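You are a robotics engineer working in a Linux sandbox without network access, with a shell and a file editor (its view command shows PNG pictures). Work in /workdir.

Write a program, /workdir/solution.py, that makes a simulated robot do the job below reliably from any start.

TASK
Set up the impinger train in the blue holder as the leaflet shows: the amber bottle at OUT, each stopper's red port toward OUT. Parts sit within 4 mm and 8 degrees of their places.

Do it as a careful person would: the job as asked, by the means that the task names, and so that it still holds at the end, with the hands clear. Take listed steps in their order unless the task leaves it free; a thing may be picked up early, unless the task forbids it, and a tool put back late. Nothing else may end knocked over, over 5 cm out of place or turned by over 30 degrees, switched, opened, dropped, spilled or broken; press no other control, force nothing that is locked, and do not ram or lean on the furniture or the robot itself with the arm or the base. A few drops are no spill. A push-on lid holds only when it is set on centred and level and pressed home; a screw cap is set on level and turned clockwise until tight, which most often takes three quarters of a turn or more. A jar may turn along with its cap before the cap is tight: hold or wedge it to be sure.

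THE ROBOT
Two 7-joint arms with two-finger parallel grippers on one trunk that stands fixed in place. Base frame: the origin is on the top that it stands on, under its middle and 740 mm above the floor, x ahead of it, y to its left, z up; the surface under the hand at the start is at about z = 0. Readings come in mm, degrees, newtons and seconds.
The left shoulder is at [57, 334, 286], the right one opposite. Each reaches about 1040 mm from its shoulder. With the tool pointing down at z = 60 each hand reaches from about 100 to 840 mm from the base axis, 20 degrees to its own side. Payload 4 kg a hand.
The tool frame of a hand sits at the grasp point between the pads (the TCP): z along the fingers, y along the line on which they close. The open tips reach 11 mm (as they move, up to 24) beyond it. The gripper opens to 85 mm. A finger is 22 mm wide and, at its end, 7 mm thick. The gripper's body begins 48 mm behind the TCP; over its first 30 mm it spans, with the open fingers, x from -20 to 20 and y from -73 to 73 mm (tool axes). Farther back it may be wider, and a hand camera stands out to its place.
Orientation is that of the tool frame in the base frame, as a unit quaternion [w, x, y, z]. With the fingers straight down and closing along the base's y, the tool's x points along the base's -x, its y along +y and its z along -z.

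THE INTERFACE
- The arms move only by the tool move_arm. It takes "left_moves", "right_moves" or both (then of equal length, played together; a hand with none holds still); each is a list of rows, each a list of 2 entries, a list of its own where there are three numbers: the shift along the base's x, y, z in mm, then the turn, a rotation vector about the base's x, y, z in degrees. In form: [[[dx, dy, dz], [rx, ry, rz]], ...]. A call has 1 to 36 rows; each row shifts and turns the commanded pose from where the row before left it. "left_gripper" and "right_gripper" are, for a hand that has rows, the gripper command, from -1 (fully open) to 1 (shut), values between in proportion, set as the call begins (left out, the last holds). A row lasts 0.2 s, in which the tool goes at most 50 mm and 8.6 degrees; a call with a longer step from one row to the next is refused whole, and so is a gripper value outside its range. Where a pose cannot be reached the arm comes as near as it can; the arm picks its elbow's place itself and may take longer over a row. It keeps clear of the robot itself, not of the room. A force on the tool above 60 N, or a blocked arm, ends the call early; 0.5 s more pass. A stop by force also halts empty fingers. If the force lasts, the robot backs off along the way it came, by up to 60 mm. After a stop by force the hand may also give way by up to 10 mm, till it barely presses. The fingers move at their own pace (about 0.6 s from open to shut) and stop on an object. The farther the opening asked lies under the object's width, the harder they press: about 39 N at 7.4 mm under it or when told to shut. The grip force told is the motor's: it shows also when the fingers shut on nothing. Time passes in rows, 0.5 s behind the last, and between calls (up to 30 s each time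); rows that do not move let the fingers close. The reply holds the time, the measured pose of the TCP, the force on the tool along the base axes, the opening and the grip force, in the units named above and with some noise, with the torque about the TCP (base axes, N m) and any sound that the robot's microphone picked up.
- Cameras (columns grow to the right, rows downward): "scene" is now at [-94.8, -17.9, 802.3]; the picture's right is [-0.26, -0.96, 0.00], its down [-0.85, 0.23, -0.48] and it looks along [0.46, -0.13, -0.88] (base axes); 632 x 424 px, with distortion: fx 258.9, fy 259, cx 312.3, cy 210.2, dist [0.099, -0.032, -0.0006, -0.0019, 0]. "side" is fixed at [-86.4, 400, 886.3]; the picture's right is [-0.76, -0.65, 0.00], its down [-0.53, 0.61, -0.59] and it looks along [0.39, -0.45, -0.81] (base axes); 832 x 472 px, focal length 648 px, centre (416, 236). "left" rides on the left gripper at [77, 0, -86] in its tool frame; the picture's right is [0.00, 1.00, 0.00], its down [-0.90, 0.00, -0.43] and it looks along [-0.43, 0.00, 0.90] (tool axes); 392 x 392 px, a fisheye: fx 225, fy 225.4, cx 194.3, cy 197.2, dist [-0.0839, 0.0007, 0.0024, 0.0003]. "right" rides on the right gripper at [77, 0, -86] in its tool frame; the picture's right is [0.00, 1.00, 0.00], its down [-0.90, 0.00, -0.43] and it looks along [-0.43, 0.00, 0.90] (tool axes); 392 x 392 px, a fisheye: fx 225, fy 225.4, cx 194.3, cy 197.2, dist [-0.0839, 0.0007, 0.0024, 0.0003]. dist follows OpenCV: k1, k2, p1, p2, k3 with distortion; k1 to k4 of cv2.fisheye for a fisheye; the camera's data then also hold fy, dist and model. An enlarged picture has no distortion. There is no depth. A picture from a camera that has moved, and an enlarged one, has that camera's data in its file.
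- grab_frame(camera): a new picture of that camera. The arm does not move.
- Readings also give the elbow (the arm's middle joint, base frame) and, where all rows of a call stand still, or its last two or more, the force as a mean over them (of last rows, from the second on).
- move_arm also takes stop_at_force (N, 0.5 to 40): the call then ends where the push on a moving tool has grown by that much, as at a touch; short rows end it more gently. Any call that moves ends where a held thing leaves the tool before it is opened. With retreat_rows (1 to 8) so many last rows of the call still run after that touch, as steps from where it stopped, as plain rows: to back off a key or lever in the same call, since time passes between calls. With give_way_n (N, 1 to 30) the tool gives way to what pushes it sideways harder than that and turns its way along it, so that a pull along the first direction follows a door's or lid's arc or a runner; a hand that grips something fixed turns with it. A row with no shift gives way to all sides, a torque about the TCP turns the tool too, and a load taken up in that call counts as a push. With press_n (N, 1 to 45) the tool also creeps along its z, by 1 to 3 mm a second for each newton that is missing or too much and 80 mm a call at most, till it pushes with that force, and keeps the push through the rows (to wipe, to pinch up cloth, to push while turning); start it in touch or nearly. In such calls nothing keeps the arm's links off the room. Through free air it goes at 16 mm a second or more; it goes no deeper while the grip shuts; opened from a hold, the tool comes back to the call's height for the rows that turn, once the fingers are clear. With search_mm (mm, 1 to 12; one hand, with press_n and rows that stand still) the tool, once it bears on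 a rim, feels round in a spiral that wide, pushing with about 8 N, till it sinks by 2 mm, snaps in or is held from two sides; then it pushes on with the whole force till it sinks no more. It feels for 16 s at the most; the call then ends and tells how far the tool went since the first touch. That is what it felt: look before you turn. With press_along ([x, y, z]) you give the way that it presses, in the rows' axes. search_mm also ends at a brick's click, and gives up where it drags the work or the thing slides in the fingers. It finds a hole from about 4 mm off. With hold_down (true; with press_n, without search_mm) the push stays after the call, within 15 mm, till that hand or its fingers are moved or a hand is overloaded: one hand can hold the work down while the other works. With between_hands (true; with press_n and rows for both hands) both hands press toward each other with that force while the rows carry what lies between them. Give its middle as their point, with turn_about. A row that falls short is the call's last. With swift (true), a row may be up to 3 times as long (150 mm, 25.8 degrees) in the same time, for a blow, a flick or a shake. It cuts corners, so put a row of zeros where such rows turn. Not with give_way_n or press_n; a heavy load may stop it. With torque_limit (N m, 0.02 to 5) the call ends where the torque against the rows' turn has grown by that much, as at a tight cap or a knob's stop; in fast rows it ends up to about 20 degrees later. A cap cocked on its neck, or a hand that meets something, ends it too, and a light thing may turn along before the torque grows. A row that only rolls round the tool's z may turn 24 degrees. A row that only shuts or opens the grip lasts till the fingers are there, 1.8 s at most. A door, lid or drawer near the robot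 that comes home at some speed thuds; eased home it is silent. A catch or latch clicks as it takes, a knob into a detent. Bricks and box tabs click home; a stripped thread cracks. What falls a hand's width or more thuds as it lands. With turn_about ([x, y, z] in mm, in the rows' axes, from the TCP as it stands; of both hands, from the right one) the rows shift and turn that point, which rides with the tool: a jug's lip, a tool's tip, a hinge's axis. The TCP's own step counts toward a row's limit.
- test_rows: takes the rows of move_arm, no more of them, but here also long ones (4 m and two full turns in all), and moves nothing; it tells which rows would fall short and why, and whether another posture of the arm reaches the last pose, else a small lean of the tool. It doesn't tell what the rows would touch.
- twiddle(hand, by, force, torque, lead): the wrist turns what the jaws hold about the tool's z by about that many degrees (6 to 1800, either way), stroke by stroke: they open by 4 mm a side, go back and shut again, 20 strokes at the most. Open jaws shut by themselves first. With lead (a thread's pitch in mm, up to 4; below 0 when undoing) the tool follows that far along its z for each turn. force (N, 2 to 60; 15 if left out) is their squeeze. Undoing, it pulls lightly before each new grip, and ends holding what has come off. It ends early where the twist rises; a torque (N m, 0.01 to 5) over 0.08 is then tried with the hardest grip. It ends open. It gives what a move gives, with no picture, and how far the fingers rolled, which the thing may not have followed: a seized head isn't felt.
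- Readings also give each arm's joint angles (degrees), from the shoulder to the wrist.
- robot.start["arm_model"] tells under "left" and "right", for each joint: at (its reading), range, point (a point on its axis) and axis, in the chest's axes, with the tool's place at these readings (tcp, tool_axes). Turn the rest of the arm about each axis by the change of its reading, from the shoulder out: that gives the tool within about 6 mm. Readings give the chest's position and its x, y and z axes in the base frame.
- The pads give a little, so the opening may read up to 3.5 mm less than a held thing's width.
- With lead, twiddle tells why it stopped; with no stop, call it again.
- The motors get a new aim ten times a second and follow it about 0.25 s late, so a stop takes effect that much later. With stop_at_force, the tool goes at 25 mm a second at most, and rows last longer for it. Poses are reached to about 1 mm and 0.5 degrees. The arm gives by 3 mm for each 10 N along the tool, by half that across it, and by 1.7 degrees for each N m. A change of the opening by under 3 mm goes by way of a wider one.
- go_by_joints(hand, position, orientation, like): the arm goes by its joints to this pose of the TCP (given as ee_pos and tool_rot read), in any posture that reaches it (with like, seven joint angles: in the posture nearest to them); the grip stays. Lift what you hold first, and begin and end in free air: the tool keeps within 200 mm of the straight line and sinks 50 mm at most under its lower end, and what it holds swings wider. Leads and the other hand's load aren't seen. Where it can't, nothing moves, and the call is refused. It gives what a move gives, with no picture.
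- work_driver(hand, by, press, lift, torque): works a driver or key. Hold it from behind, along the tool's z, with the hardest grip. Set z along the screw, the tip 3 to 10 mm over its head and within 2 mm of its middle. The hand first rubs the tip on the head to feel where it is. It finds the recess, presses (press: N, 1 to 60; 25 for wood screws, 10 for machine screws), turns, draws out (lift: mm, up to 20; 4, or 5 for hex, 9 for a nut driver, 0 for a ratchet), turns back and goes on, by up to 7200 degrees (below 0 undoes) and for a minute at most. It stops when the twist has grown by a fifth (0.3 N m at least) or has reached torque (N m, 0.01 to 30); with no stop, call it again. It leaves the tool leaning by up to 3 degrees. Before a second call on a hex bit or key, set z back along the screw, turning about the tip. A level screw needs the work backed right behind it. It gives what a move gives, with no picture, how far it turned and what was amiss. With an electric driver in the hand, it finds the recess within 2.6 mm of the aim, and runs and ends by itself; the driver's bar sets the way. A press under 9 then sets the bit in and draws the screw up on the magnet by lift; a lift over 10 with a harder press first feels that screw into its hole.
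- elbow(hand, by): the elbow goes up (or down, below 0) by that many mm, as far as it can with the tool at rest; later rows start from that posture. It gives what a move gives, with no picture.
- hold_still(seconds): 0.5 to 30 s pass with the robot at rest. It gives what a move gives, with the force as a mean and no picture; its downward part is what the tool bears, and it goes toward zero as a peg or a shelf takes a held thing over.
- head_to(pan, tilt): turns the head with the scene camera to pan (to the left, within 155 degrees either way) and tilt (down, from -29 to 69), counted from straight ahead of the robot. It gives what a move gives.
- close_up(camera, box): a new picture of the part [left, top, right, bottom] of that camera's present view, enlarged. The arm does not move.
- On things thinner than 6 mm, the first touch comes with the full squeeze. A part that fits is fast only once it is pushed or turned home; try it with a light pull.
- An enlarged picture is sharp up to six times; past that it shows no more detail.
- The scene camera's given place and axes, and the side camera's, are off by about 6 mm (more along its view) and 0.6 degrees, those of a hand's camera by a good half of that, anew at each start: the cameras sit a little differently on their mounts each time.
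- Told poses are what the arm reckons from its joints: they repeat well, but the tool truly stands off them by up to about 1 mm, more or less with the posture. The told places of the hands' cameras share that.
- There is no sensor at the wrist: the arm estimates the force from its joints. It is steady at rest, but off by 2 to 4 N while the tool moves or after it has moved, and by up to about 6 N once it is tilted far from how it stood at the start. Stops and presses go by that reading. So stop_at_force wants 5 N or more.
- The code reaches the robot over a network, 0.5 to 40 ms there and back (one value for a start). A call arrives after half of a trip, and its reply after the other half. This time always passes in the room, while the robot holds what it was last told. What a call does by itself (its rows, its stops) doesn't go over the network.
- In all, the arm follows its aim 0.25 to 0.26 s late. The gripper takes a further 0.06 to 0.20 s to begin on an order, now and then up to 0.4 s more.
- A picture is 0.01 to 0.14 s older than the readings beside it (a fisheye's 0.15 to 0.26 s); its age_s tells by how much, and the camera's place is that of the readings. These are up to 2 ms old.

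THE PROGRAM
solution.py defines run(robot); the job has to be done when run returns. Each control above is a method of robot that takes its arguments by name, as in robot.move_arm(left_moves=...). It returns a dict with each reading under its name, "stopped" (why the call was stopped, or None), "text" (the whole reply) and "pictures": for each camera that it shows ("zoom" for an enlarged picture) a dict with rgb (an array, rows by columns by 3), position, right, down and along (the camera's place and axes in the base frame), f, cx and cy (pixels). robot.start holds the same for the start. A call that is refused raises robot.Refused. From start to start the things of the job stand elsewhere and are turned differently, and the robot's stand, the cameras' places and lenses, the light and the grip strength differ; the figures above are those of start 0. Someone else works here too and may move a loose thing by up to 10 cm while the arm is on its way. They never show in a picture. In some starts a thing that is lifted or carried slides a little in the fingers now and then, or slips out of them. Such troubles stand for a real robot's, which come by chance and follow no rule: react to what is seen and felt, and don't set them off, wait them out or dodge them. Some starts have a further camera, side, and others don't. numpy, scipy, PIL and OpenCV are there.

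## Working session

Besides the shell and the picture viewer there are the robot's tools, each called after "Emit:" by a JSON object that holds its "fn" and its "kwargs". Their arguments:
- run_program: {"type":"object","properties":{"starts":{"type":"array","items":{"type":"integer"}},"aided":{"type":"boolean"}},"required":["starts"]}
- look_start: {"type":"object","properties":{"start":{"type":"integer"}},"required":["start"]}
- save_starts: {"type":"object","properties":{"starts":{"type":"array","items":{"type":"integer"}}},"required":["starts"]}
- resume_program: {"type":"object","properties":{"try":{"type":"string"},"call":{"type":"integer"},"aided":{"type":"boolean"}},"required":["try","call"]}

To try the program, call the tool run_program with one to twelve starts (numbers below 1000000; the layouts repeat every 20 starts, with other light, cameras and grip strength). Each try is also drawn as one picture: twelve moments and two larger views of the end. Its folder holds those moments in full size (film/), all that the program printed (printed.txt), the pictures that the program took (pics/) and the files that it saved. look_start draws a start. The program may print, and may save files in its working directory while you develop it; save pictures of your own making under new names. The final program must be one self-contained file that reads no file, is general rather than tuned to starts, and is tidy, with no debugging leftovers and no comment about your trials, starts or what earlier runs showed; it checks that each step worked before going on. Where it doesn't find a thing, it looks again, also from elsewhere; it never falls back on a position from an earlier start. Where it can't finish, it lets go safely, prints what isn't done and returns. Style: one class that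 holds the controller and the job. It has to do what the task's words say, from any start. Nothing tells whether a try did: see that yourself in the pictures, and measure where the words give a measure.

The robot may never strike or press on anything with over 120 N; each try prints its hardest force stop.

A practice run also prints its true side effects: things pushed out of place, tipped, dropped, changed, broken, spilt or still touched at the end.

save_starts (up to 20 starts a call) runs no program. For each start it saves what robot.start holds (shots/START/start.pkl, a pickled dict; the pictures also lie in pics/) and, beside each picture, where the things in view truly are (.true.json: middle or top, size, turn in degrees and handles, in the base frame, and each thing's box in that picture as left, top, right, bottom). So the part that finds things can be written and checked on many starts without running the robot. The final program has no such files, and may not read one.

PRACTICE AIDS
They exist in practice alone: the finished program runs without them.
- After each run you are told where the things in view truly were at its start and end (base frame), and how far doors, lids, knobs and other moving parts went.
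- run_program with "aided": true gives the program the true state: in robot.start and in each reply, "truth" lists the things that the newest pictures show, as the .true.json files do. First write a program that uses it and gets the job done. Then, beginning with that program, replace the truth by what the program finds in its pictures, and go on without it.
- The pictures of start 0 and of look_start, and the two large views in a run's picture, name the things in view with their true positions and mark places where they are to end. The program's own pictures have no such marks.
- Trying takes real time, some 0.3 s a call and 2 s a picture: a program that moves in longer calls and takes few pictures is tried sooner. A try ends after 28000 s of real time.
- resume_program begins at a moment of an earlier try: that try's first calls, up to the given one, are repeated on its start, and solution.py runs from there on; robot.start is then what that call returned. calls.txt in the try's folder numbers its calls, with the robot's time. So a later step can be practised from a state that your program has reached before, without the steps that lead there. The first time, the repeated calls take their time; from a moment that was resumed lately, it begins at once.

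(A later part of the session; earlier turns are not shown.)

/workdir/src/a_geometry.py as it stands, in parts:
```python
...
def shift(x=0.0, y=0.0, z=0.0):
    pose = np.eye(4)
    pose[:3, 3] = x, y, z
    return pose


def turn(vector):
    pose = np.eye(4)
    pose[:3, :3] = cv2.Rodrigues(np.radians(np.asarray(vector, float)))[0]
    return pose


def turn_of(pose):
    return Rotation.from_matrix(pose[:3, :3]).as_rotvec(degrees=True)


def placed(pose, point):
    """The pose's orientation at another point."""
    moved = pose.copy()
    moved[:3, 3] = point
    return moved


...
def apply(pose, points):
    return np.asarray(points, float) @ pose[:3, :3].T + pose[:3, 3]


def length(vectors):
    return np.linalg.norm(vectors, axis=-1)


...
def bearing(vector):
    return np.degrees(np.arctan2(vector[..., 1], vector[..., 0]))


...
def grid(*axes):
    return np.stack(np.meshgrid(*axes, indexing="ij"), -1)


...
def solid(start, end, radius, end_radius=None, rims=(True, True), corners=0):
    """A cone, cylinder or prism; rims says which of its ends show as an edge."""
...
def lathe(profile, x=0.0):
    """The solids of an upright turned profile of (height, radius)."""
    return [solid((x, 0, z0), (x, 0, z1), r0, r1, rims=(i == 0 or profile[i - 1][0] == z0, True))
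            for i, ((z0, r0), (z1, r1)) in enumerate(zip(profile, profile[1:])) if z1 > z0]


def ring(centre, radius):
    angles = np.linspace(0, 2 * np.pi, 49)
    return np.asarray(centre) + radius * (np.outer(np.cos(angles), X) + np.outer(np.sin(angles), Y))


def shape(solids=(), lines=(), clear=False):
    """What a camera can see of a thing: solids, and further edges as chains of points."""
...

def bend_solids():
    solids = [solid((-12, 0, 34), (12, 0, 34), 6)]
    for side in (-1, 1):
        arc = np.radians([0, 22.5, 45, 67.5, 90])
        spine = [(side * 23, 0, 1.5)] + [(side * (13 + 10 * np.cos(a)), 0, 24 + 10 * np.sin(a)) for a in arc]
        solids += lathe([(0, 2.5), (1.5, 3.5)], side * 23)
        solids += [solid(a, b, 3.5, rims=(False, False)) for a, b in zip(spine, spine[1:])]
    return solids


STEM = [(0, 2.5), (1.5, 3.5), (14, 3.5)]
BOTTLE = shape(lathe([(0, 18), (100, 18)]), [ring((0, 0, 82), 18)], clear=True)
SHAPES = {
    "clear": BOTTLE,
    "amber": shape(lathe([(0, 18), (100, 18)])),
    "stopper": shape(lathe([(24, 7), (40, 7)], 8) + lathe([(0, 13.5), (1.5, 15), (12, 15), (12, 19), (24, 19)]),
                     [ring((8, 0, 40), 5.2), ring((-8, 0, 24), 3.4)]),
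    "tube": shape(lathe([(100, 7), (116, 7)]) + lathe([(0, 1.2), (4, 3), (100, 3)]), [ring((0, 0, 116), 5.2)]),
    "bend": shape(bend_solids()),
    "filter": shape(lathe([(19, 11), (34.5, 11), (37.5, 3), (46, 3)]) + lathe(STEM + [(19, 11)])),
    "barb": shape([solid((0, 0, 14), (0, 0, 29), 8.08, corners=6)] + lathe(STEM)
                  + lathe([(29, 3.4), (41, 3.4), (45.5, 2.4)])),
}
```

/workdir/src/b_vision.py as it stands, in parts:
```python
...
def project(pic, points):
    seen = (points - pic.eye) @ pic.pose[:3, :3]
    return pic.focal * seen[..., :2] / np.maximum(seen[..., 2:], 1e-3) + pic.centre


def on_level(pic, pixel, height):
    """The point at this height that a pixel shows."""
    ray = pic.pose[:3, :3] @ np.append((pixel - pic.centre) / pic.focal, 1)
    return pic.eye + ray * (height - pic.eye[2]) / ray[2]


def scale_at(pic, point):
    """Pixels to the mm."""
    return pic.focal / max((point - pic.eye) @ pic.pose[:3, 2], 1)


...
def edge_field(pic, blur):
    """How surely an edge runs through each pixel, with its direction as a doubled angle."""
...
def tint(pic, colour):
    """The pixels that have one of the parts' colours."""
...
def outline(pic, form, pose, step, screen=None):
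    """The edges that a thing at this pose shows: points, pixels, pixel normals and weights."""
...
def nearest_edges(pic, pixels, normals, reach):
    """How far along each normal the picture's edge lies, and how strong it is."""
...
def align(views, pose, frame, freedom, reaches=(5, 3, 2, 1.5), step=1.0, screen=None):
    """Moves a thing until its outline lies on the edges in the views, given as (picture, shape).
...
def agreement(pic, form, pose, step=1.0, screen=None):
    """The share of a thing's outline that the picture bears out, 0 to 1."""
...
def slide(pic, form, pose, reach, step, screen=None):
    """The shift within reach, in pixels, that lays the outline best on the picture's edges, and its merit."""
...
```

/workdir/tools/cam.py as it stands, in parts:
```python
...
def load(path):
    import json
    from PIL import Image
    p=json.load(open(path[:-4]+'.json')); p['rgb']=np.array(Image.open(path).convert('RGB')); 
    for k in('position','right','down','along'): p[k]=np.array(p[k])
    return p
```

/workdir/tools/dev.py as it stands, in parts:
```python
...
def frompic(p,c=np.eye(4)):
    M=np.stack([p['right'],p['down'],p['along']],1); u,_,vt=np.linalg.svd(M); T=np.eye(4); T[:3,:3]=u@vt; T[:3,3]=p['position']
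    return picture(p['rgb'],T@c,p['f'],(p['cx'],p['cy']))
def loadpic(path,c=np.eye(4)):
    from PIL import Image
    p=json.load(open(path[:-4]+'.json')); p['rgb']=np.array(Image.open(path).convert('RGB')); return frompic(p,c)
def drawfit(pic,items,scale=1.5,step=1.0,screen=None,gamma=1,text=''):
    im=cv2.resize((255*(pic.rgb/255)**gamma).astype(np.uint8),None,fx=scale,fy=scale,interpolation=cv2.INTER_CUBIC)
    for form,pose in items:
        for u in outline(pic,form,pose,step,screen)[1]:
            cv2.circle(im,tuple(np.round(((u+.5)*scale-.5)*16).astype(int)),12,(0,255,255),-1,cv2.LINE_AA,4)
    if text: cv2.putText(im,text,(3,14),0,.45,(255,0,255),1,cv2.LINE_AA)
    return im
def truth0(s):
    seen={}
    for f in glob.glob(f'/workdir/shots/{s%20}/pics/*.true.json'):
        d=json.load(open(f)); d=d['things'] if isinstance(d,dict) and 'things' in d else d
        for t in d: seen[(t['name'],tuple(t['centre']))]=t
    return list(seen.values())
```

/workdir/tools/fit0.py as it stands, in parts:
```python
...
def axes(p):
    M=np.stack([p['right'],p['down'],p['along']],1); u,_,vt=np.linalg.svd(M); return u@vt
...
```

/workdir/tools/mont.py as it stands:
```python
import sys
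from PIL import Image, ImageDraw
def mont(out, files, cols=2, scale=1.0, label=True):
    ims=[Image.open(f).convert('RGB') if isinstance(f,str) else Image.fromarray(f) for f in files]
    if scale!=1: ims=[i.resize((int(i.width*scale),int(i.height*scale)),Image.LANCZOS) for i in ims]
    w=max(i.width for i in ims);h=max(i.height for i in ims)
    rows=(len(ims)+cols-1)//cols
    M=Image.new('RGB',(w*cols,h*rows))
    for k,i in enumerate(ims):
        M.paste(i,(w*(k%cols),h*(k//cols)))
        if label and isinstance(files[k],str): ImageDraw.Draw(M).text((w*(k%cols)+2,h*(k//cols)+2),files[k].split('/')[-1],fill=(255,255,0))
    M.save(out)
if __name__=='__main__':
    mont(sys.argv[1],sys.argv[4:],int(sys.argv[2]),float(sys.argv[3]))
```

View /workdir/tmp/a.png

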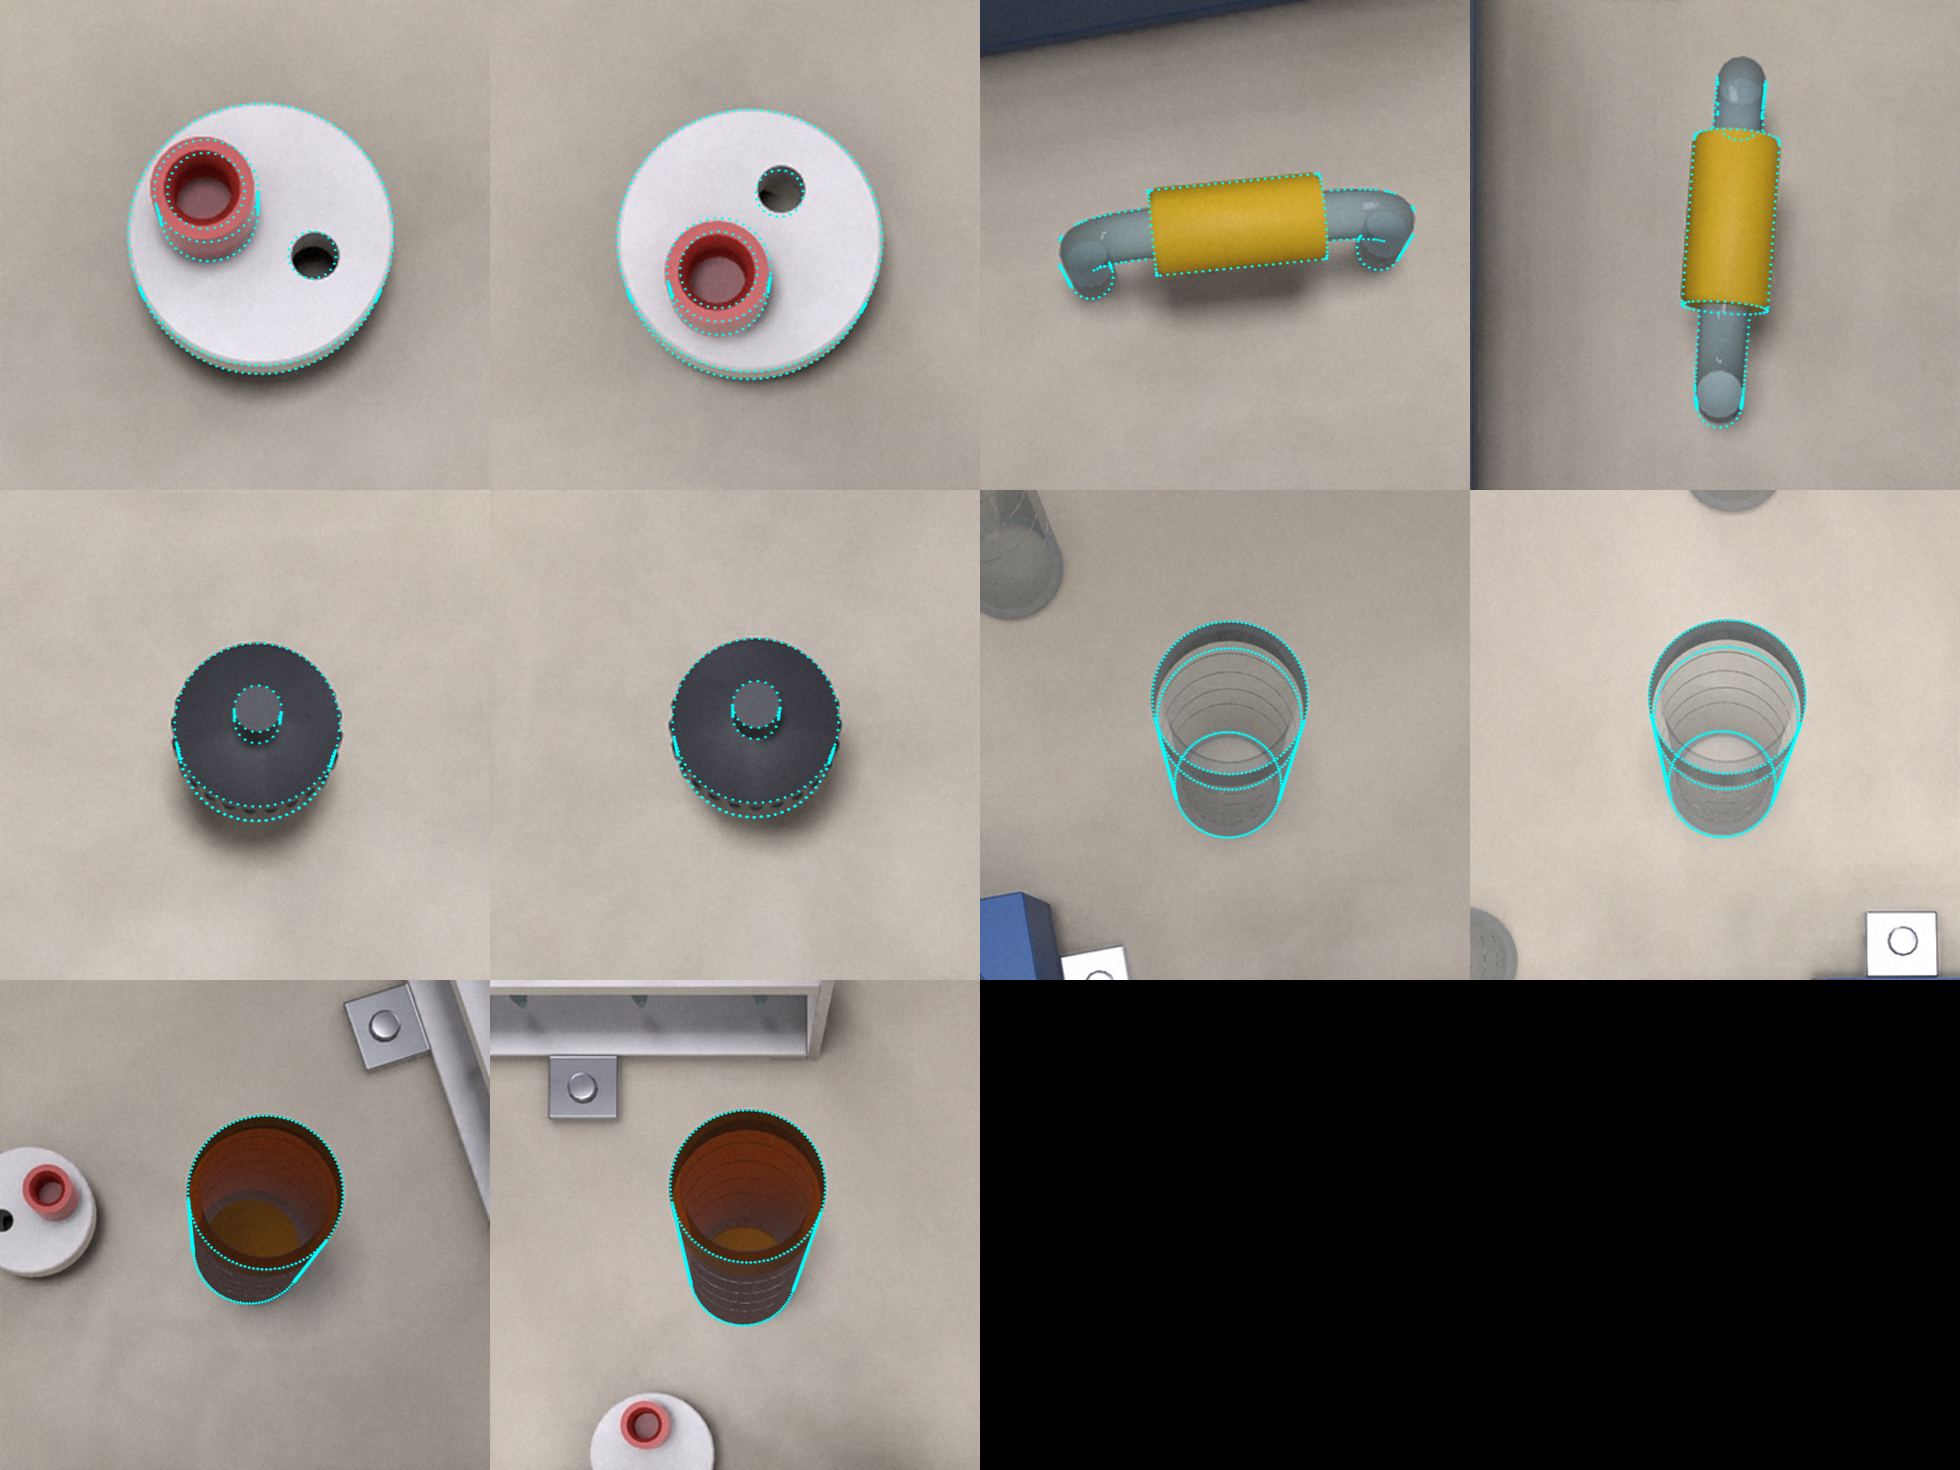

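```bash
cd /workdir; python tools/mont.py tmp/b.png 6 0.8 runs/005_start0/pics/{069,072,076,090,096,098,102,115,121,123,127,140,145,148,151,164,170,175}_zoom.png; cat > tools/shapefit.py <<'EOF'
exec(open('tools/dev.py').read())
def shapefit(build,x0,sig,groups,reaches=(5,4,3,2,2,1.5),step=.6):
    """groups: list of [pose, freedom, [pics], screen]"""
    x=np.array(x0,float)
    for reach in reaches:
        form=build(*x); n=len(x); A=np.diag(1/np.array(sig,float)**2); b=-(x-x0)/np.array(sig,float)**2
        for g in groups:
            fr=shift(*apply(g[0],[0,0,25]))
            g[0]=align([(p,form) for p in g[2]],g[0],fr,g[1],(reach,),step,g[3])
            rows=[];gaps=[];W=[]
            for p in g[2]:
                P,uv,N,w=outline(p,form,g[0],step,g[3]); gap,st=nearest_edges(p,uv,N,reach)
                J=[]
                for k in range(n):
                    y=x.copy(); y[k]+=.05; P2,uv2,N2,_=outline(p,build(*y),g[0],step,g[3])
                    d=length(P[:,None]-P2[None])+5*(1-abs(N@N2.T)); j=d.argmin(1)
                    dd=((uv2[j]-uv)*N2[j]).sum(1)*np.sign((N*N2[j]).sum(1))/.05
                    J.append(np.where(d.min(1)<.2,dd,0))
                pull=np.stack([((project(p,P+.01*a)-uv)*N).sum(1)*100 for a in np.eye(3)],1)
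                rows.append(np.hstack([np.array(J).T,pull,np.radians(np.cross(P-fr[:3,3],pull))])); gaps.append(gap); W.append(w*st**2/(st**2+.15**2)/(1+(gap/(reach/2))**2)**2)
            R=np.vstack(rows);gp=np.concatenate(gaps);W=np.concatenate(W)
            H=R.T@(W[:,None]*R); h=R.T@(W*gp); H[n:,n:]+=np.diag(1/np.maximum(g[1],1e-4)**2)
            K=H[:n,n:]@np.linalg.inv(H[n:,n:]); A+=H[:n,:n]-K@H[n:,:n]; b+=h[:n]-K@h[n:]
        x+=np.linalg.solve(A,b)
    print('x',x,'sd',np.sqrt(np.diag(np.linalg.inv(A))))
    form=build(*x)
    for g in groups: print('  ',g[0][:3,3],turn_of(g[0]),[round(agreement(p,form,g[0],1,g[3]),2) for p in g[2]])
    return form
if __name__=='__main__':
    C,g=pickle.load(open('tmp/C2.pkl','rb')); cm=lambda h:placed(turn(C[(0,h)][3:]),C[(0,h)][:3])
    L=lambda run,n,h='right':loadpic(f'runs/{run}_start0/pics/{n:03d}_zoom.png',cm(h))
    def stopper(zf,rf,zb,off,rp,rc,rb,zc,hoff,rh,ch):
        return shape(lathe([(zf,rp),(40,rp)],off)+lathe([(0,13.5),(1.5,15),(zb,15),(zb,rf),(zf-ch,rf)]),[ring((off,0,40),rc),ring((-hoff,0,zf),rh)])
    free=[2,2,1,0,0,3]
    G=[[shift(450.5,22,0)@turn(-122.3*Z),free,[L('004',n)],None] for n in(37,42)]
    f=shapefit(stopper,[25,19,12,8,7,5.2,3.6,38.5,8,3.4,.3],[1,.3,.3,.3,.3,.5,.3,1,.3,.3,.3],G)
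    ims=[drawfit(p,[(f,g[0])],1.5) for g in G for p in g[2]]
    def bottle(zb,r,zl): return shape(lathe([(0,r),(100,r)]),[ring((0,0,zb),r)],clear=True)
    G=[[shift(257.3,81,0),[2,2,1,0,0,0],[L('004',n)],None] for n in(67,72)]
    f=shapefit(bottle,[86,18,3],[3,.3,1],G); ims+=[drawfit(p,[(f,g[0])],1.5) for g in G[:1] for p in g[2]]
    mont('tmp/a.png',ims,3)
EOF
python tools/shapefit.py
```

```text
x [23.93 19.04 12.01  8.57  6.99  5.11  3.6  38.5   8.49  3.36  0.67] sd [0.22 0.04 0.22 0.02 0.03 0.02 0.3  1.   0.05 0.04 0.16]
   [450.45  22.62  -1.75] [   0.     0.  -122.1] [0.89]
   [450.9   21.81  -1.75] [   0.      0.   -122.51] [0.89]
x [87.17 18.07  3.  ] sd [0.1  0.03 1.  ]
   [257.61  81.05  -1.5 ] [ 0.  0. -0.] [0.75]
   [257.93  81.12  -0.06] [ 0. -0. -0.] [0.74]
```

View /workdir/tmp/a.png

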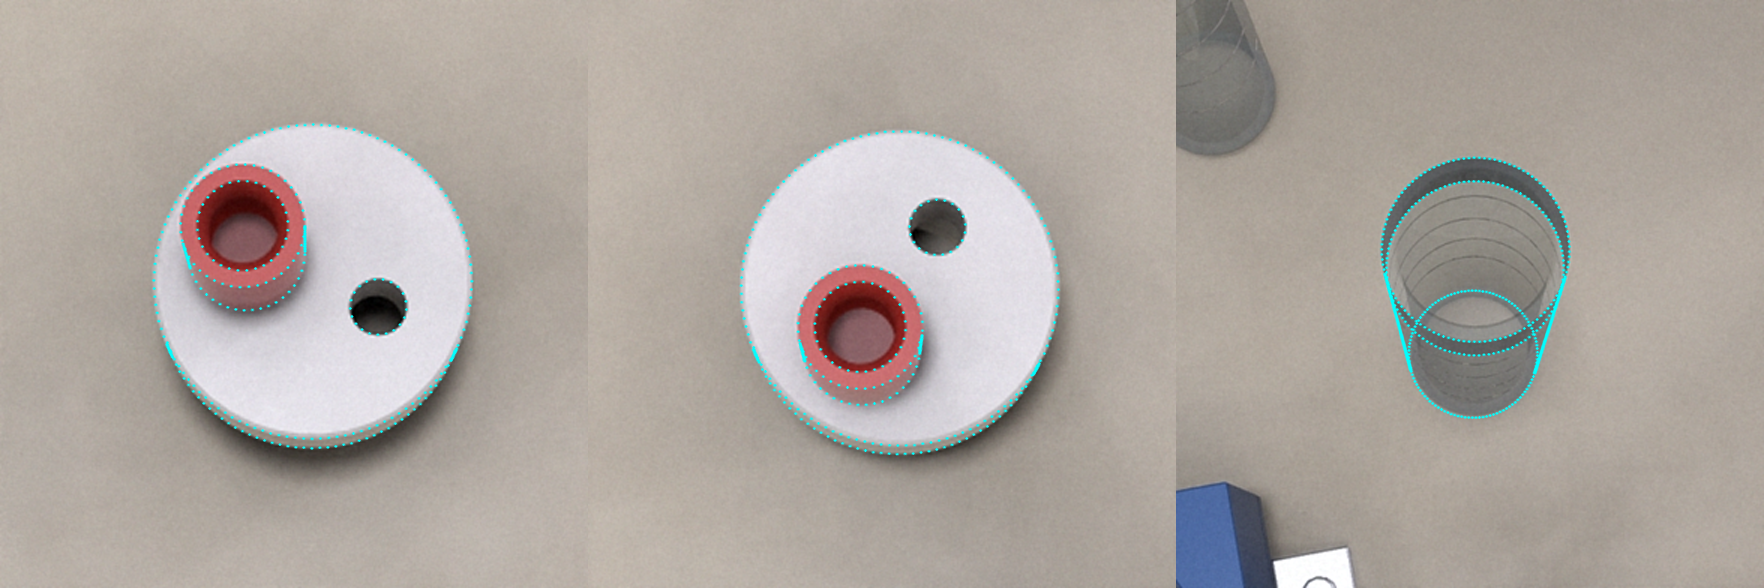

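View /workdir/tmp/b.png

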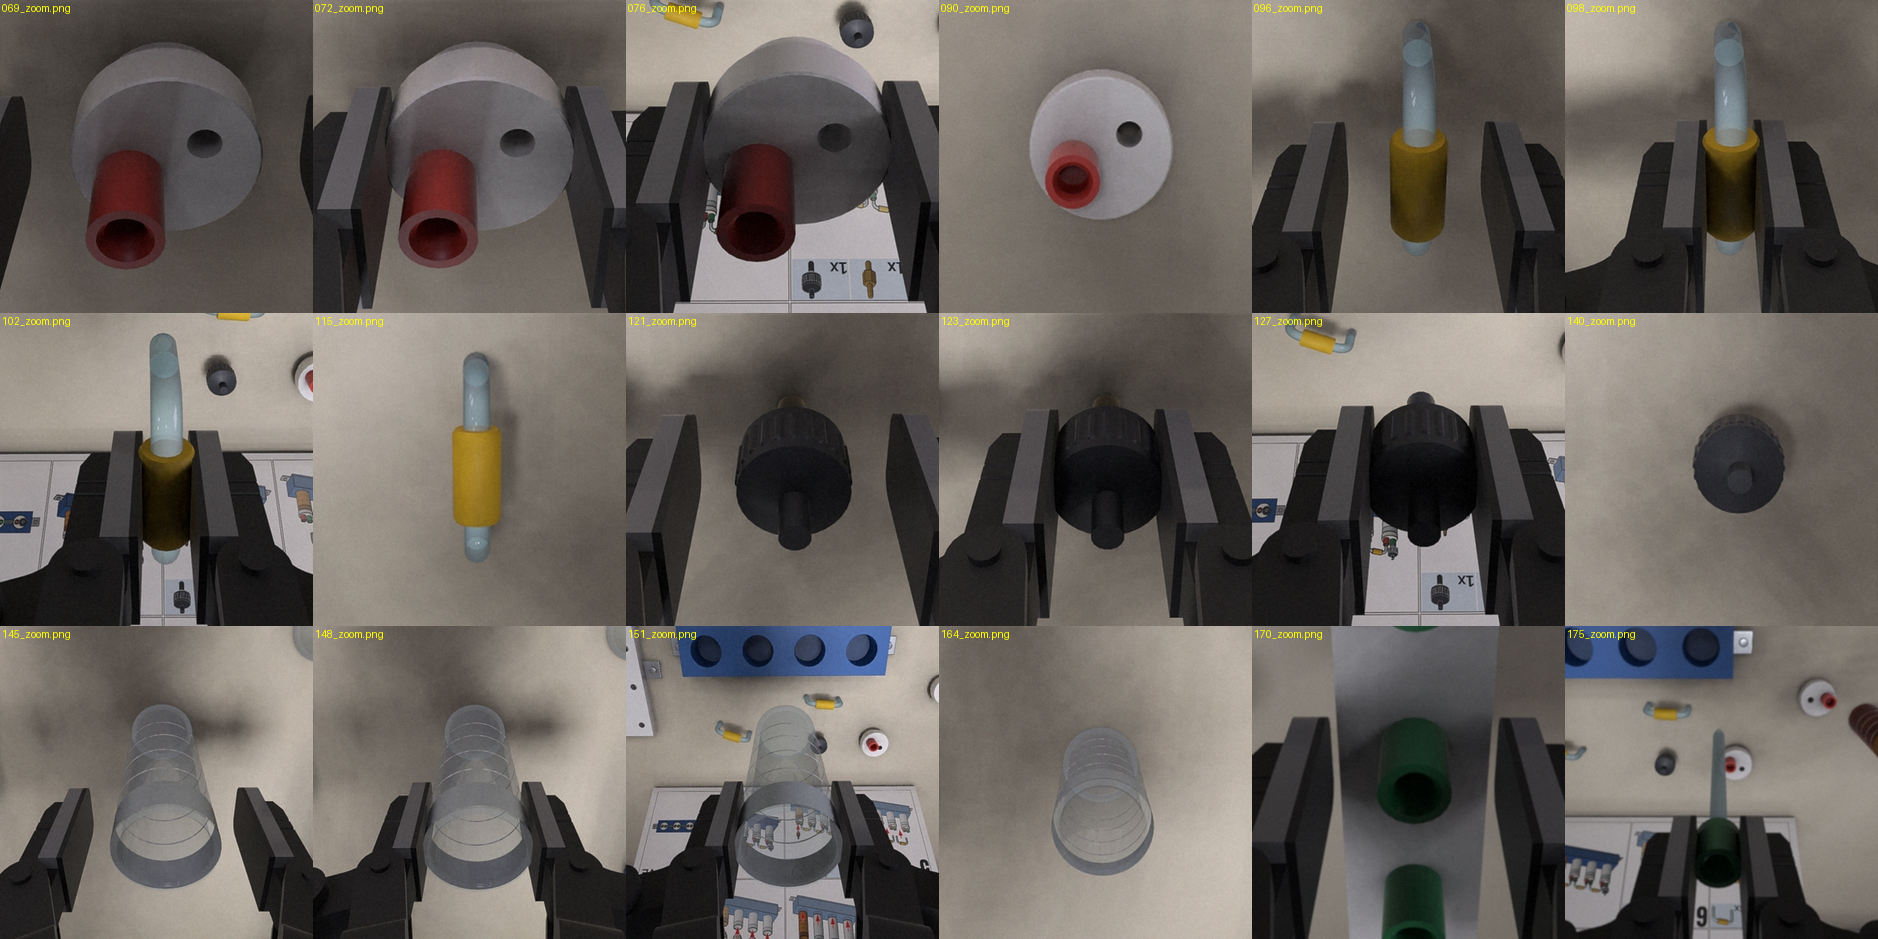

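```bash
cd /workdir; cat > tools/t2.py <<'EOF'
exec(open('tools/shapefit.py').read().split("if __name__")[0])
C,g=pickle.load(open('tmp/C2.pkl','rb')); cm=lambda s,h:placed(turn(C[(s,h)][3:]),C[(s,h)][:3])
def holder(pitch,r,L,W):
    c=[(-L/2,-W/2,0),(L/2,-W/2,0),(L/2,W/2,0),(-L/2,W/2,0),(-L/2,-W/2,0)]
    return shape([],[ring(((i-1.5)*pitch,0,0),r) for i in range(4)]+[c])
G=[]
for s in range(10):
    T=pickle.load(open(f'runs/006_start{s}/tags.pkl','rb'))
    H=np.mean([t['centre'] for t in truth0(s) if t['name']=='dip tube'],0)[:2]-[30,370]
    for t in T:
        if t[0]=='holder': G.append([shift(*H,42)@turn(-90*Z),[3,3,3,0,0,2],[frompic(t[2],cm(s,t[1]))],None,(s,t[1],H)])
f=shapefit(holder,[62,18.5,250,60],[2,1,.01,1],G,step=2)
for g in G: print(g[4][:2],g[0][:3,3]-[*g[4][2],0],round(bearing(g[0][:3,0])+90,2))
L=lambda run,n,h='right':loadpic(f'runs/{run}_start0/pics/{n:03d}_zoom.png',cm(0,h))
def bend(half,r,R,sl,sr,zc):
    solids = [solid((-sl, 0, zc), (sl, 0, zc), sr)]
    for side in (-1, 1):
        arc = np.radians([0, 22.5, 45, 67.5, 90])
        spine = [(side * half, 0, 1.5)] + [(side * (half-R + R * np.cos(a)), 0, zc-R + R * np.sin(a)) for a in arc]
        solids += lathe([(0, r-1), (1.5, r)], side * half)
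        solids += [solid(a, b, r, rims=(False, False)) for a, b in zip(spine, spine[1:])]
    return shape(solids)
G=[[shift(385.7,-55.1,-1)@turn(-94.3*Z),[2,2,.3,0,0,3],[L('004',n)],None] for n in(47,52)]
f=shapefit(bend,[23,3.5,10,12,6,34],[1,.3,2,1,.3,.1],G)
EOF
python tools/t2.py | tail -42
```

```text
   [263.64  39.37  42.83] [  0.     0.   -90.02] [0.94]
   [313.89  87.47  41.85] [ -0.    -0.   -90.04] [0.96]
   [314.34  89.44  42.44] [ -0.    -0.   -89.82] [0.96]
   [315.46  91.32  43.99] [  0.    -0.   -89.95] [0.96]
   [315.7   90.38  43.52] [  0.     0.   -89.91] [0.96]
(0, 'left') [ 0.65 -0.66 41.84] 0.26
(0, 'left') [ 0.62 -0.36 41.6 ] 0.28
(0, 'right') [ 1.48  2.12 44.  ] 0.12
(0, 'right') [ 0.62  1.26 43.72] 0.33
(1, 'right') [ 1.49 -0.53 43.5 ] 0.15
(1, 'right') [ 0.13  0.46 44.36] 0.19
(2, 'left') [-0.96 -1.55 42.38] 0.1
(2, 'left') [-0.07 -0.56 42.26] 0.2
(2, 'right') [ 0.33  1.5  43.89] -0.03
(2, 'right') [-0.07  1.48 44.24] 0.09
(3, 'right') [-0.84  0.11 43.62] 0.35
(3, 'right') [-1.77  1.03 43.67] 0.21
(4, 'left') [-1.33  0.81 42.36] 0.34
(4, 'left') [-2.23  1.01 41.48] 0.32
(4, 'right') [-0.77  0.66 43.64] 0.06
(4, 'right') [-0.76 -1.02 42.91] -0.16
(5, 'right') [ 1.37 -1.47 43.26] 0.32
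(5, 'right') [-0.15 -0.3  42.52] 0.2
(6, 'left') [-1.03 -1.77 43.03] 0.18
(6, 'left') [-0.59 -0.37 43.02] 0.32
(6, 'right') [ 1.06  0.33 43.81] 0.2
(6, 'right') [ 0.23 -0.26 43.42] 0.29
(7, 'left') [ 0.36  0.99 42.7 ] 0.18
(7, 'left') [ 0.59  1.38 42.34] 0.33
(7, 'right') [-0.38 -0.22 43.47] 0.12
(7, 'right') [-0.35 -1.07 43.15] -0.07
(8, 'left') [ 2.2  -1.93 44.4 ] -0.04
(8, 'left') [ 2.36 -1.13 44.98] 0.16
(8, 'right') [-1.04  0.17 43.27] 0.17
(8, 'right') [-1.36 -0.63 42.83] -0.02
(9, 'left') [-1.11 -2.53 41.85] -0.04
(9, 'left') [-0.66 -0.56 42.44] 0.18
(9, 'right') [ 0.46  1.32 43.99] 0.05
(9, 'right') [ 0.7   0.38 43.52] 0.09
x [22.52  3.51  9.92 11.97  6.15 34.01] sd [0.05 0.02 0.35 0.03 0.02 0.1 ]
   [385.74 -55.07  -1.55] [  0.     0.   -94.35] [0.82]
   [385.71 -55.12  -0.63] [  0.    -0.   -94.39] [0.76]
```

```bash
cd /workdir; python tools/t2.py | head -1; cat > tools/t3.py <<'EOF'
exec(open('tools/dev.py').read())
for s in (0,1,2,8):
    S=pickle.load(open(f'shots/{s}/start.pkl','rb')); print(s,S['chest position'],S['chest axes'],[ (t['centre']) for t in truth0(s) if t['name']=='dip tube'][:2])
print(S.keys())
EOF
python tools/t3.py
```

```text
x [ 61.95  18.3  250.    60.19] sd [0.02 0.01 0.01 0.03]
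0 [-0.0, 0.0, 285.7] [[1.0, 0.0004, 0.0], [-0.0004, 1.0, 0.0], [0.0, 0.0, 1.0]] [[285.0, 260.0, 64.0], [325.0, 260.0, 64.0]]
1 [-0.1, -0.1, 285.6] [[1.0, 0.0, 0.0], [0.0, 1.0, 0.0], [0.0, 0.0, 1.0]] [[285.0, 60.0, 64.0], [325.0, 60.0, 64.0]]
2 [0.1, -0.1, 285.8] [[1.0, 0.0004, 0.0], [-0.0004, 1.0, 0.0], [0.0, 0.0, 1.0]] [[285.0, 460.0, 64.0], [325.0, 460.0, 64.0]]
8 [0.1, -0.2, 285.9] [[1.0, 0.0, 0.0], [0.0, 1.0, 0.0], [0.0, 0.0, 1.0]] [[235.0, 410.0, 64.0], [275.0, 410.0, 64.0]]
dict_keys(['stopped', 'text', 't', 'left_ee_pos', 'left_tool_rot', 'left_ft_force', 'left_moment', 'left_width', 'left_grip_force', 'left_joint angles', 'left_elbow', 'right_ee_pos', 'right_tool_rot', 'right_ft_force', 'right_moment', 'right_width', 'right_grip_force', 'right_joint angles', 'right_elbow', 'chest position', 'chest axes', 'head pan, tilt', 'pictures', 'arm_model'])
```

```bash
cd /workdir; python - <<'EOF'
s=open('src/a_geometry.py').read()
i=s.index('def bend_solids')
s=s[:i]+'''def bend_solids():
    solids = [solid((-12, 0, 34), (12, 0, 34), 6.1)]
    for side in (-1, 1):
        arc = np.radians([0, 22.5, 45, 67.5, 90])
        spine = [(side * 22.5, 0, 1.5)] + [(side * (12.5 + 10 * np.cos(a)), 0, 24 + 10 * np.sin(a)) for a in arc]
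        solids += lathe([(0, 2.5), (1.5, 3.5)], side * 22.5)
        solids += [solid(a, b, 3.5, rims=(False, False)) for a, b in zip(spine, spine[1:])]
    return solids


def rests(form, tipped, period=360, spins=(0,)):
    """The poses in which a part rests on the table when it is tipped by this turn."""
    poses = [turn(yaw * Z) @ turn(tipped) @ turn(spin * Z) for yaw in range(0, period, 15) for spin in spins]
    corners = np.vstack([end for s in form.solids for end in s.ends])
    return [shift(z=-apply(pose, corners)[:, 2].min()) @ pose for pose in poses]


def kind(name, colour, form, width, tips, period, lying):
    """A kind of part. Its first solid has the colour; the fingers hold it over this width with their tips
    at this height. It looks the same after a turn by period, and lying lists how it may lie."""
    mark = form.solids[0].start + form.solids[0].long / 2 * form.solids[0].axes[2]
    return SimpleNamespace(name=name, colour=colour, form=form, mark=mark, width=width, tips=tips, period=period,
                           rests=[rests(form, 0 * Z, period)] + [rests(form, *way) for way in lying])


PITCH, PORT, HOLDER_TOP, FLOOR = 62, 8.5, 42, 4
STEM = [(0, 2.5), (1.5, 3.5), (14, 3.5)]
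GLASS = [(0, 18), (100, 18)]
CORK = lathe([(24, 7), (40, 7)], PORT) + lathe([(0, 13.5), (1.5, 15), (12, 15), (12, 19), (23.4, 19)])

CLEAR = kind("clear bottle", None, shape(lathe(GLASS), [ring((0, 0, 87), 18)], clear=True), 36, 75, 15, [(90 * Y, 360)])
AMBER = kind("amber bottle", "amber", shape(lathe(GLASS)), 36, 75, 15, [(90 * Y, 180)])
STOPPER = kind("stopper", "red", shape(CORK, [ring((PORT, 0, 40), 5.1), ring((-PORT, 0, 24), 3.4)]), 38, 13, 360,
               [(90 * Y, 360, range(0, 360, 45)), (69 * Y, 360, range(0, 360, 45))])
TUBE = kind("dip tube", "green", shape(lathe([(100, 7), (116, 7)]) + lathe([(0, 1.2), (4, 3), (100, 3)]),
                                       [ring((0, 0, 116), 5.1)]), 14, 102.5, 15, [(87.6 * Y, 360)])
BEND = kind("glass bend", "yellow", shape(bend_solids()), 12, 23, 180, [(85.5 * X, 360)])
FILTER = kind("inlet filter", "black", shape(lathe([(19, 11.2), (34.5, 11.2), (37.5, 3), (46, 3)])
                                             + lathe(STEM + [(19, 11.2)])), 22.5, 17, 15, [(90 * Y, 360)])
BARB = kind("hose barb", "yellow", shape([solid((0, 0, 14), (0, 0, 29), 8.08, corners=6)] + lathe(STEM)
                                         + lathe([(29, 3.4), (41, 3.4), (45.5, 2.4)])), 14, 15.5, 60,
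            [(90 * Y, 360, (30,))])
KINDS = (CLEAR, AMBER, STOPPER, TUBE, BEND, FILTER, BARB)
TUBE.rests[0] = [shift(z=6)]
'''
open('src/a_geometry.py','w').write(s)
EOF
cat > src/c_find.py <<'EOF'


# ---------------------------------------------------------------- finding loose parts

def colour_match(pic, what, pose):
    """How well the part's coloured piece fills a patch of its colour, up to 1."""
    if what.colour is None:
        hull = np.vstack(what.form.solids[0].ends)
        colours = [tint(pic, colour) for colour in ("amber", "red", "black", "blue")]
        mask = ~np.any(colours, 0)
    else:
        mask = tint(pic, what.colour)
    body, piece = np.zeros((2, *mask.shape), np.uint8)
    for s in what.form.solids:
        hull = cv2.convexHull(project(pic, apply(pose, np.vstack(s.ends))).round().astype(np.int32))
        cv2.fillConvexPoly(body, hull, 1)
        if s is what.form.solids[0]:
            piece[:] = body
    if not piece.any():
        return 0.0
    if what.colour is None:
        return 2 * mask[piece > 0].mean() - 1
    away = cv2.distanceTransform(1 - body, cv2.DIST_L2, 3) / scale_at(pic, pose[:3, 3])
    around = (away > 2) & (away < 7)
    return mask[piece > 0].mean() - 1.5 * mask[around].sum() / max(around.sum(), 1)


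def resting_fit(pic, what, pose, step, screen, reaches=(3, 2, 1.5)):
    """Fits a part that rests on the table."""
    standing = pose[2, 2] > 0.99
    centre = apply(pose, what.mark)
    freedom = [5, 5, 0, 0, 0, 0 if standing and what.period == 15 else 10]
    pose = align([(pic, what.form)], pose, shift(*centre), freedom, reaches, step, screen)
    if what is STOPPER and not standing:
        pose = align([(pic, what.form)], pose, pose, [0, 0, 0, 0, 0, 20], reaches, step, screen)
    return pose


def match(pic, what, pixel, reach, ways, screen):
    """The resting pose in which a part explains the picture best near a pixel, and its score."""
    best = SimpleNamespace(kind=what, pose=None, score=0.0)
    for poses in ways:
        tries = []
        for pose in poses:
            mark = apply(pose, what.mark)
            point = on_level(pic, pixel, mark[2])
            offset, merit = slide(pic, what.form, shift(*(point - mark)) @ pose, reach, 2.5)
            tries.append((merit, shift(*(on_level(pic, pixel + offset, mark[2]) - mark)) @ pose))
        for merit, pose in sorted(tries, key=lambda t: -t[0])[:2]:
            if merit > 0.2:
                pose = resting_fit(pic, what, pose, 1.5, screen)
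                score = agreement(pic, what.form, pose, 1.5, screen)
                score *= np.clip(colour_match(pic, what, pose) / 0.55, 0, 1)
                if score > best.score:
                    best.pose, best.score = pose, score
        if best.score > 0.68:
            break
    return best


def seeds(pic, what):
    """Pixels at which a part of this kind may be, each with how far off it may be."""
    if what.colour is None:
        busy = cv2.blur(length(edge_field(pic, 1.0)), (41, 41))
        pixels = grid(*[np.arange(14, size, 28) for size in busy.shape[::-1]]).reshape(-1, 2)
        return [(pixel, 15) for pixel in pixels if busy[pixel[1], pixel[0]] > 0.06]
    mask = tint(pic, what.colour).astype(np.uint8)
    mask = cv2.morphologyEx(mask, cv2.MORPH_CLOSE, np.ones((3, 3)))
    mask = cv2.morphologyEx(mask, cv2.MORPH_OPEN, np.ones((3, 3)))
    _, _, stats, centres = cv2.connectedComponentsWithStats(mask)
    piece = what.form.solids[0]
    found = []
    for area, centre in zip(stats[1:, cv2.CC_STAT_AREA], centres[1:]):
        scale = scale_at(pic, on_level(pic, centre, what.mark[2]))
        if 0.6 * piece.radii[0] ** 2 < area / scale ** 2 < 8 * piece.radii[0] * (piece.radii[0] + piece.long):
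            found.append((centre, round(0.3 * piece.long * scale) + 2))
    return found


def overlap(a, b):
    """Whether two finds claim the same room."""
    (p, r), (q, s) = [(apply(part.pose, part.kind.mark), part.kind.form.solids[0].radii[0]) for part in (a, b)]
    return length((p - q)[:2]) < max(r + s, 16) - 2


def detect(pic, allowed, screen=None, fallen=False):
    """The parts in a picture, at points that allowed accepts; lying clear bottles only with fallen."""
    finds = []
    for what in KINDS:
        ways = what.rests if what.colour or fallen else what.rests[:1]
        for pixel, reach in seeds(pic, what):
            if allowed(on_level(pic, pixel, what.mark[2]), pic.eye):
                finds.append(match(pic, what, pixel, reach, ways, screen))
    parts = []
    for find in sorted(finds, key=lambda find: -find.score):
        if find.score > 0.3 and not any(overlap(find, part) for part in parts):
            parts.append(find)
    return parts
EOF
cat > tools/t4.py <<'EOF'
exec(open('tools/dev.py').read())
C,g=pickle.load(open('tmp/C2.pkl','rb')); cm=lambda s,h:placed(turn(C[(s,h)][3:]),C[(s,h)][:3])
NM={'clear bottle':'clear','amber bottle':'amber','stopper':'stopper','dip tube':'dip','glass bend':'bend','inlet filter':'filter','hose barb':'barb'}
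ims=[]
for s in map(int,sys.argv[1:]):
    T=pickle.load(open(f'runs/006_start{s}/tags.pkl','rb')); tr=truth0(s)
    for t in T:
        for q in t[3].get('truth',[]):
            if not any(length(np.subtract(q['centre'],u['centre']))<5 for u in tr): tr.append(q)
    H=np.mean([t['centre'] for t in tr if t['name']=='dip tube'],0)[:2]-[30,370]
    def allowed(p,eye): return -30<p[0]<720 and -640<p[1]-H[1]<450 and not(p[0]>H[0]+190 and abs(p[1]-H[1])<230) and not(abs(p[0]-H[0])<28 and abs(p[1]-H[1])<125)
    got={i:[] for i in range(len(tr))}; fp=[]; t0=time.time(); n=0
    for t in T:
        if t[0]=='survey':
            pic=frompic(t[2],cm(s,t[1])); P=detect(pic,allowed); n+=1
            for p in P:
                c=apply(p.pose,[0,0,{'clear':50,'amber':50,'dip':58}.get(NM[p.kind.name],20)])
                m=[i for i,u in enumerate(tr) if NM[p.kind.name] in u['name'] and length(c-u['centre'])<9]
                if m: got[m[0]].append(round(p.score*100))
                else: fp.append(f"{NM[p.kind.name]}{'' if p.pose[2,2]>.9 else '_L'}({c[0]:.0f},{c[1]:.0f}):{p.score*100:.0f}")
            ims.append(drawfit(pic,[(p.kind.form,p.pose) for p in P],1,2.5))
    print(s,round((time.time()-t0)/n,1),'s/pic',' '.join(f"{tr[i]['name'].replace('impinger ','')[:5]}{v}" for i,v in sorted(got.items(),key=lambda a:tr[a[0]]['name']))); print('    other:',' '.join(sorted(fp)))
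mont('tmp/a.png',ims[:15],5)
EOF
python tools/t4.py 0 1 2 3 4 5 6 7 8 9
```

```text
0 3.2 s/pic amber[71, 89] clear[61, 67, 75, 71] clear[55, 53, 76] clear[61, 65, 76, 74] dip t[32] dip t[32] dip t[] dip t[] glass[52, 57, 52, 66] glass[56, 58, 65] glass[54, 58] stopp[57, 76, 75] stopp[68, 46, 71, 80] stopp[60, 60] stopp[75, 75] inlet[55, 89, 75]
    other: barb(206,-574):53 barb(207,-573):39 barb_L(384,-33):36 barb_L(442,-194):41 barb_L(457,-553):32 clear(273,-448):31 clear(293,261):33 clear(363,178):31 clear(382,78):30 clear(401,170):41 clear(8,-215):34 dip_L(433,328):36 dip_L(483,329):56 filter(337,-279):32 filter(64,11):55 filter_L(448,-39):41 stopper_L(335,-511):71
1 3.3 s/pic amber[48, 73, 74, 72] clear[78, 77, 72, 74] clear[64, 71, 61, 56] clear[75, 73, 71, 72, 71, 59] dip t[33] dip t[] dip t[32, 34] dip t[31, 44] glass[57, 46] glass[70, 51, 72, 54, 49] glass[59, 50] stopp[73, 71, 64, 69, 51, 47] stopp[70, 70, 65] stopp[67] stopp[73, 66] inlet[59]
    other: barb(206,-374):36 clear(161,-556):39 clear(197,-353):39 clear(202,1):36 clear(395,-139):33 clear(399,-139):36 clear(417,9):31 clear(445,69):35 clear(488,-321):32 clear(500,-60):35 clear(501,-58):33 clear(513,-312):36 clear(53,-304):31 clear(625,-642):30 clear(80,-64):31 clear(83,-315):34 dip_L(366,84):38 dip_L(418,83):36 dip_L(418,85):33 dip_L(425,84):32 dip_L(470,83):31 filter_L(200,-703):42
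2 3.2 s/pic amber[81, 69, 71, 77] clear[64, 46] clear[72, 60, 70] clear[69, 67, 62] dip t[35, 33] dip t[46, 45] dip t[48, 37] dip t[45, 53] glass[50] glass[56, 66, 56, 45] glass[66, 52] stopp[81, 67, 61, 71] stopp[84, 68] stopp[78, 72, 46] stopp[67, 71] inlet[50, 65, 71]
    other: barb(170,-99):51 barb(171,-100):39 barb(171,-103):41 barb_L(199,-176):33 clear(-14,201):32 clear(191,22):41 clear(193,-345):36 clear(204,320):34 clear(223,-229):43 clear(383,-318):31 clear(422,265):33 clear(499,186):30 clear(501,109):33 clear(503,7):31 clear(509,45):33 clear(57,71):35 filter_L(234,170):48 filter_L(344,429):38 filter_L(444,502):46
3 3.0 s/pic amber[74, 84, 82] clear[62] clear[71, 52, 59] clear[64, 69, 57, 56] dip t[44, 36] dip t[46, 35, 39] dip t[36, 45] dip t[35, 47] glass[50, 65] glass[48, 43, 59] glass[61, 48] stopp[67, 32, 59] stopp[65, 71, 64] stopp[68, 66, 68] stopp[67, 72] inlet[76, 56]
    other: barb_L(414,-818):43 barb_L(488,-618):45 barb_L(493,-619):52 barb_L(494,-620):41 clear(-44,-197):31 clear(145,9):33 clear(357,-678):31 clear(378,2):32 clear(392,-157):33 clear(438,-209):31 clear(442,-303):35 clear(445,-254):31 clear(463,-829):43 dip_L(328,111):50 filter_L(255,-4):34 filter_L(400,3):31 filter_L(91,-813):31 stopper_L(367,-198):55
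4 3.0 s/pic amber[71, 58, 64] clear[69, 57, 61] clear[50] clear[69, 55, 65] dip t[37] dip t[40, 37] dip t[44, 30] dip t[42, 46] glass[53, 54] glass[40, 63, 53] glass[53, 63, 58] stopp[77, 64, 50, 49] stopp[73, 65, 48, 58] stopp[71, 65] stopp[71, 76, 61] inlet[87, 65, 66]
    other: barb(448,-166):48 barb_L(109,-214):40 barb_L(118,-208):33 barb_L(118,145):41 clear(-8,211):34 clear(377,280):30 clear(78,347):31 filter(312,-254):55 filter(471,46):48 filter_L(343,430):32 filter_L(47,-34):54 stopper(268,317):67
5 2.6 s/pic amber[89, 66, 73] clear[65, 60, 50] clear[64, 57, 69, 70] clear[71, 66, 68, 66] dip t[34] dip t[34] dip t[34] dip t[32] glass[51, 47] glass[51, 61] glass[39, 63] stopp[76, 72, 64, 81] stopp[75, 80, 64] stopp[68, 66] stopp[67, 79, 67] inlet[74, 60, 96]
    other: barb(344,-657):43 barb_L(108,-627):34 barb_L(148,-363):41 barb_L(260,-262):39 barb_L(346,-673):38 bend(248,-278):40 bend(351,-651):33 clear(-5,-357):37 clear(130,-463):34 clear(24,-440):31 clear(268,-409):30 clear(317,6):33 clear(328,-30):35 clear(355,-46):32 clear(422,-19):33 clear(469,-482):35 clear(470,177):34 clear(506,-110):33 clear(51,-296):30 clear(55,-99):38 filter(342,-375):34 filter(419,139):31 filter_L(215,-625):51 filter_L(229,-165):48
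6 2.5 s/pic amber[87, 81, 94, 84] clear[64, 71, 70, 72] clear[63, 51] clear[45, 62, 69, 74] dip t[42] dip t[41, 34] dip t[39, 36] dip t[36] glass[62, 53, 54, 63] glass[59, 53] glass[63, 42, 61, 67] stopp[76, 72, 70] stopp[76, 71] stopp[75, 55] stopp[69, 73, 64, 64] inlet[64, 89]
    other: barb(153,-217):42 barb(154,-215):42 barb_L(439,-413):45 barb_L(448,-417):39 clear(-12,-203):36 clear(102,230):31 clear(153,180):40 clear(209,-6):34 clear(226,186):31 clear(292,261):31 clear(358,-485):37 dip_L(477,332):49 filter(197,-138):50 filter(337,-279):32 filter(421,243):33 filter_L(212,-439):50 filter_L(52,15):63 filter_L(693,-371):31 filter_L(91,296):30
7 2.5 s/pic amber[33, 75, 71, 78] clear[61, 68, 68, 69] clear[] clear[73, 76, 73, 72, 69] dip t[39] dip t[41] dip t[38, 31] dip t[33] glass[61, 63] glass[55, 47] glass[63, 67, 56, 67] stopp[66, 68, 75] stopp[74, 63, 71] stopp[77, 57] stopp[70, 79, 50, 60] inlet[92, 59]
    other: barb(446,-279):42 barb(448,-279):34 barb_L(233,-85):31 barb_L(584,-391):35 clear(169,203):37 clear(292,263):33 clear(404,78):35 dip_L(479,337):48 filter(335,-281):31 filter(66,7):46 filter_L(462,-73):45 filter_L(463,-105):46
8 2.7 s/pic amber[88, 86, 97, 88, 91] clear[71, 60, 71, 72, 53] clear[66] clear[74, 72, 73, 75, 73] dip t[52] dip t[45, 40] dip t[42] dip t[34, 49] glass[58, 63, 63, 51] glass[62, 49] glass[74, 62, 70, 61, 50, 53] stopp[79, 66, 65, 62, 67, 72] stopp[60, 67, 63, 69] stopp[75, 64] stopp[65, 55] inlet[73]
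    other: barb(379,-60):63 barb(460,-261):47 barb(461,-261):35 barb(466,-262):57 barb_L(104,-53):30 bend(464,-247):34 clear(-49,-576):37 clear(-8,382):31 clear(-9,316):36 clear(128,297):32 clear(191,333):41 clear(210,274):39 clear(210,353):31 clear(262,324):31 clear(264,329):31 clear(286,198):32 clear(314,260):30 clear(322,-311):32 clear(491,356):38 dip_L(134,427):65 filter(301,366):47 filter(67,-22):57 filter(705,-201):48 filter_L(174,-278):43 filter_L(186,-289):55 filter_L(300,-306):57 filter_L(457,-73):30
9 2.6 s/pic amber[98, 87, 77, 73] clear[59, 83, 64] clear[60, 47] clear[62, 52, 46] dip t[43] dip t[44, 31] dip t[41, 35] dip t[43, 43] glass[63, 61] glass[58, 67, 56] glass[62, 67, 62] stopp[68, 78, 66] stopp[76, 76, 49, 58] stopp[69, 73] stopp[77, 73] inlet[81, 78, 63]
    other: barb(484,199):44 barb(485,203):46 barb(485,204):44 bend_L(507,199):31 clear(-1,217):33 clear(140,-237):30 clear(165,-208):39 clear(292,460):32 clear(398,373):34 clear(406,462):39 clear(409,115):32 clear(442,499):33 clear(454,455):31 clear(468,87):32 clear(475,125):35 filter(62,-24):41 filter_L(386,11):52
```

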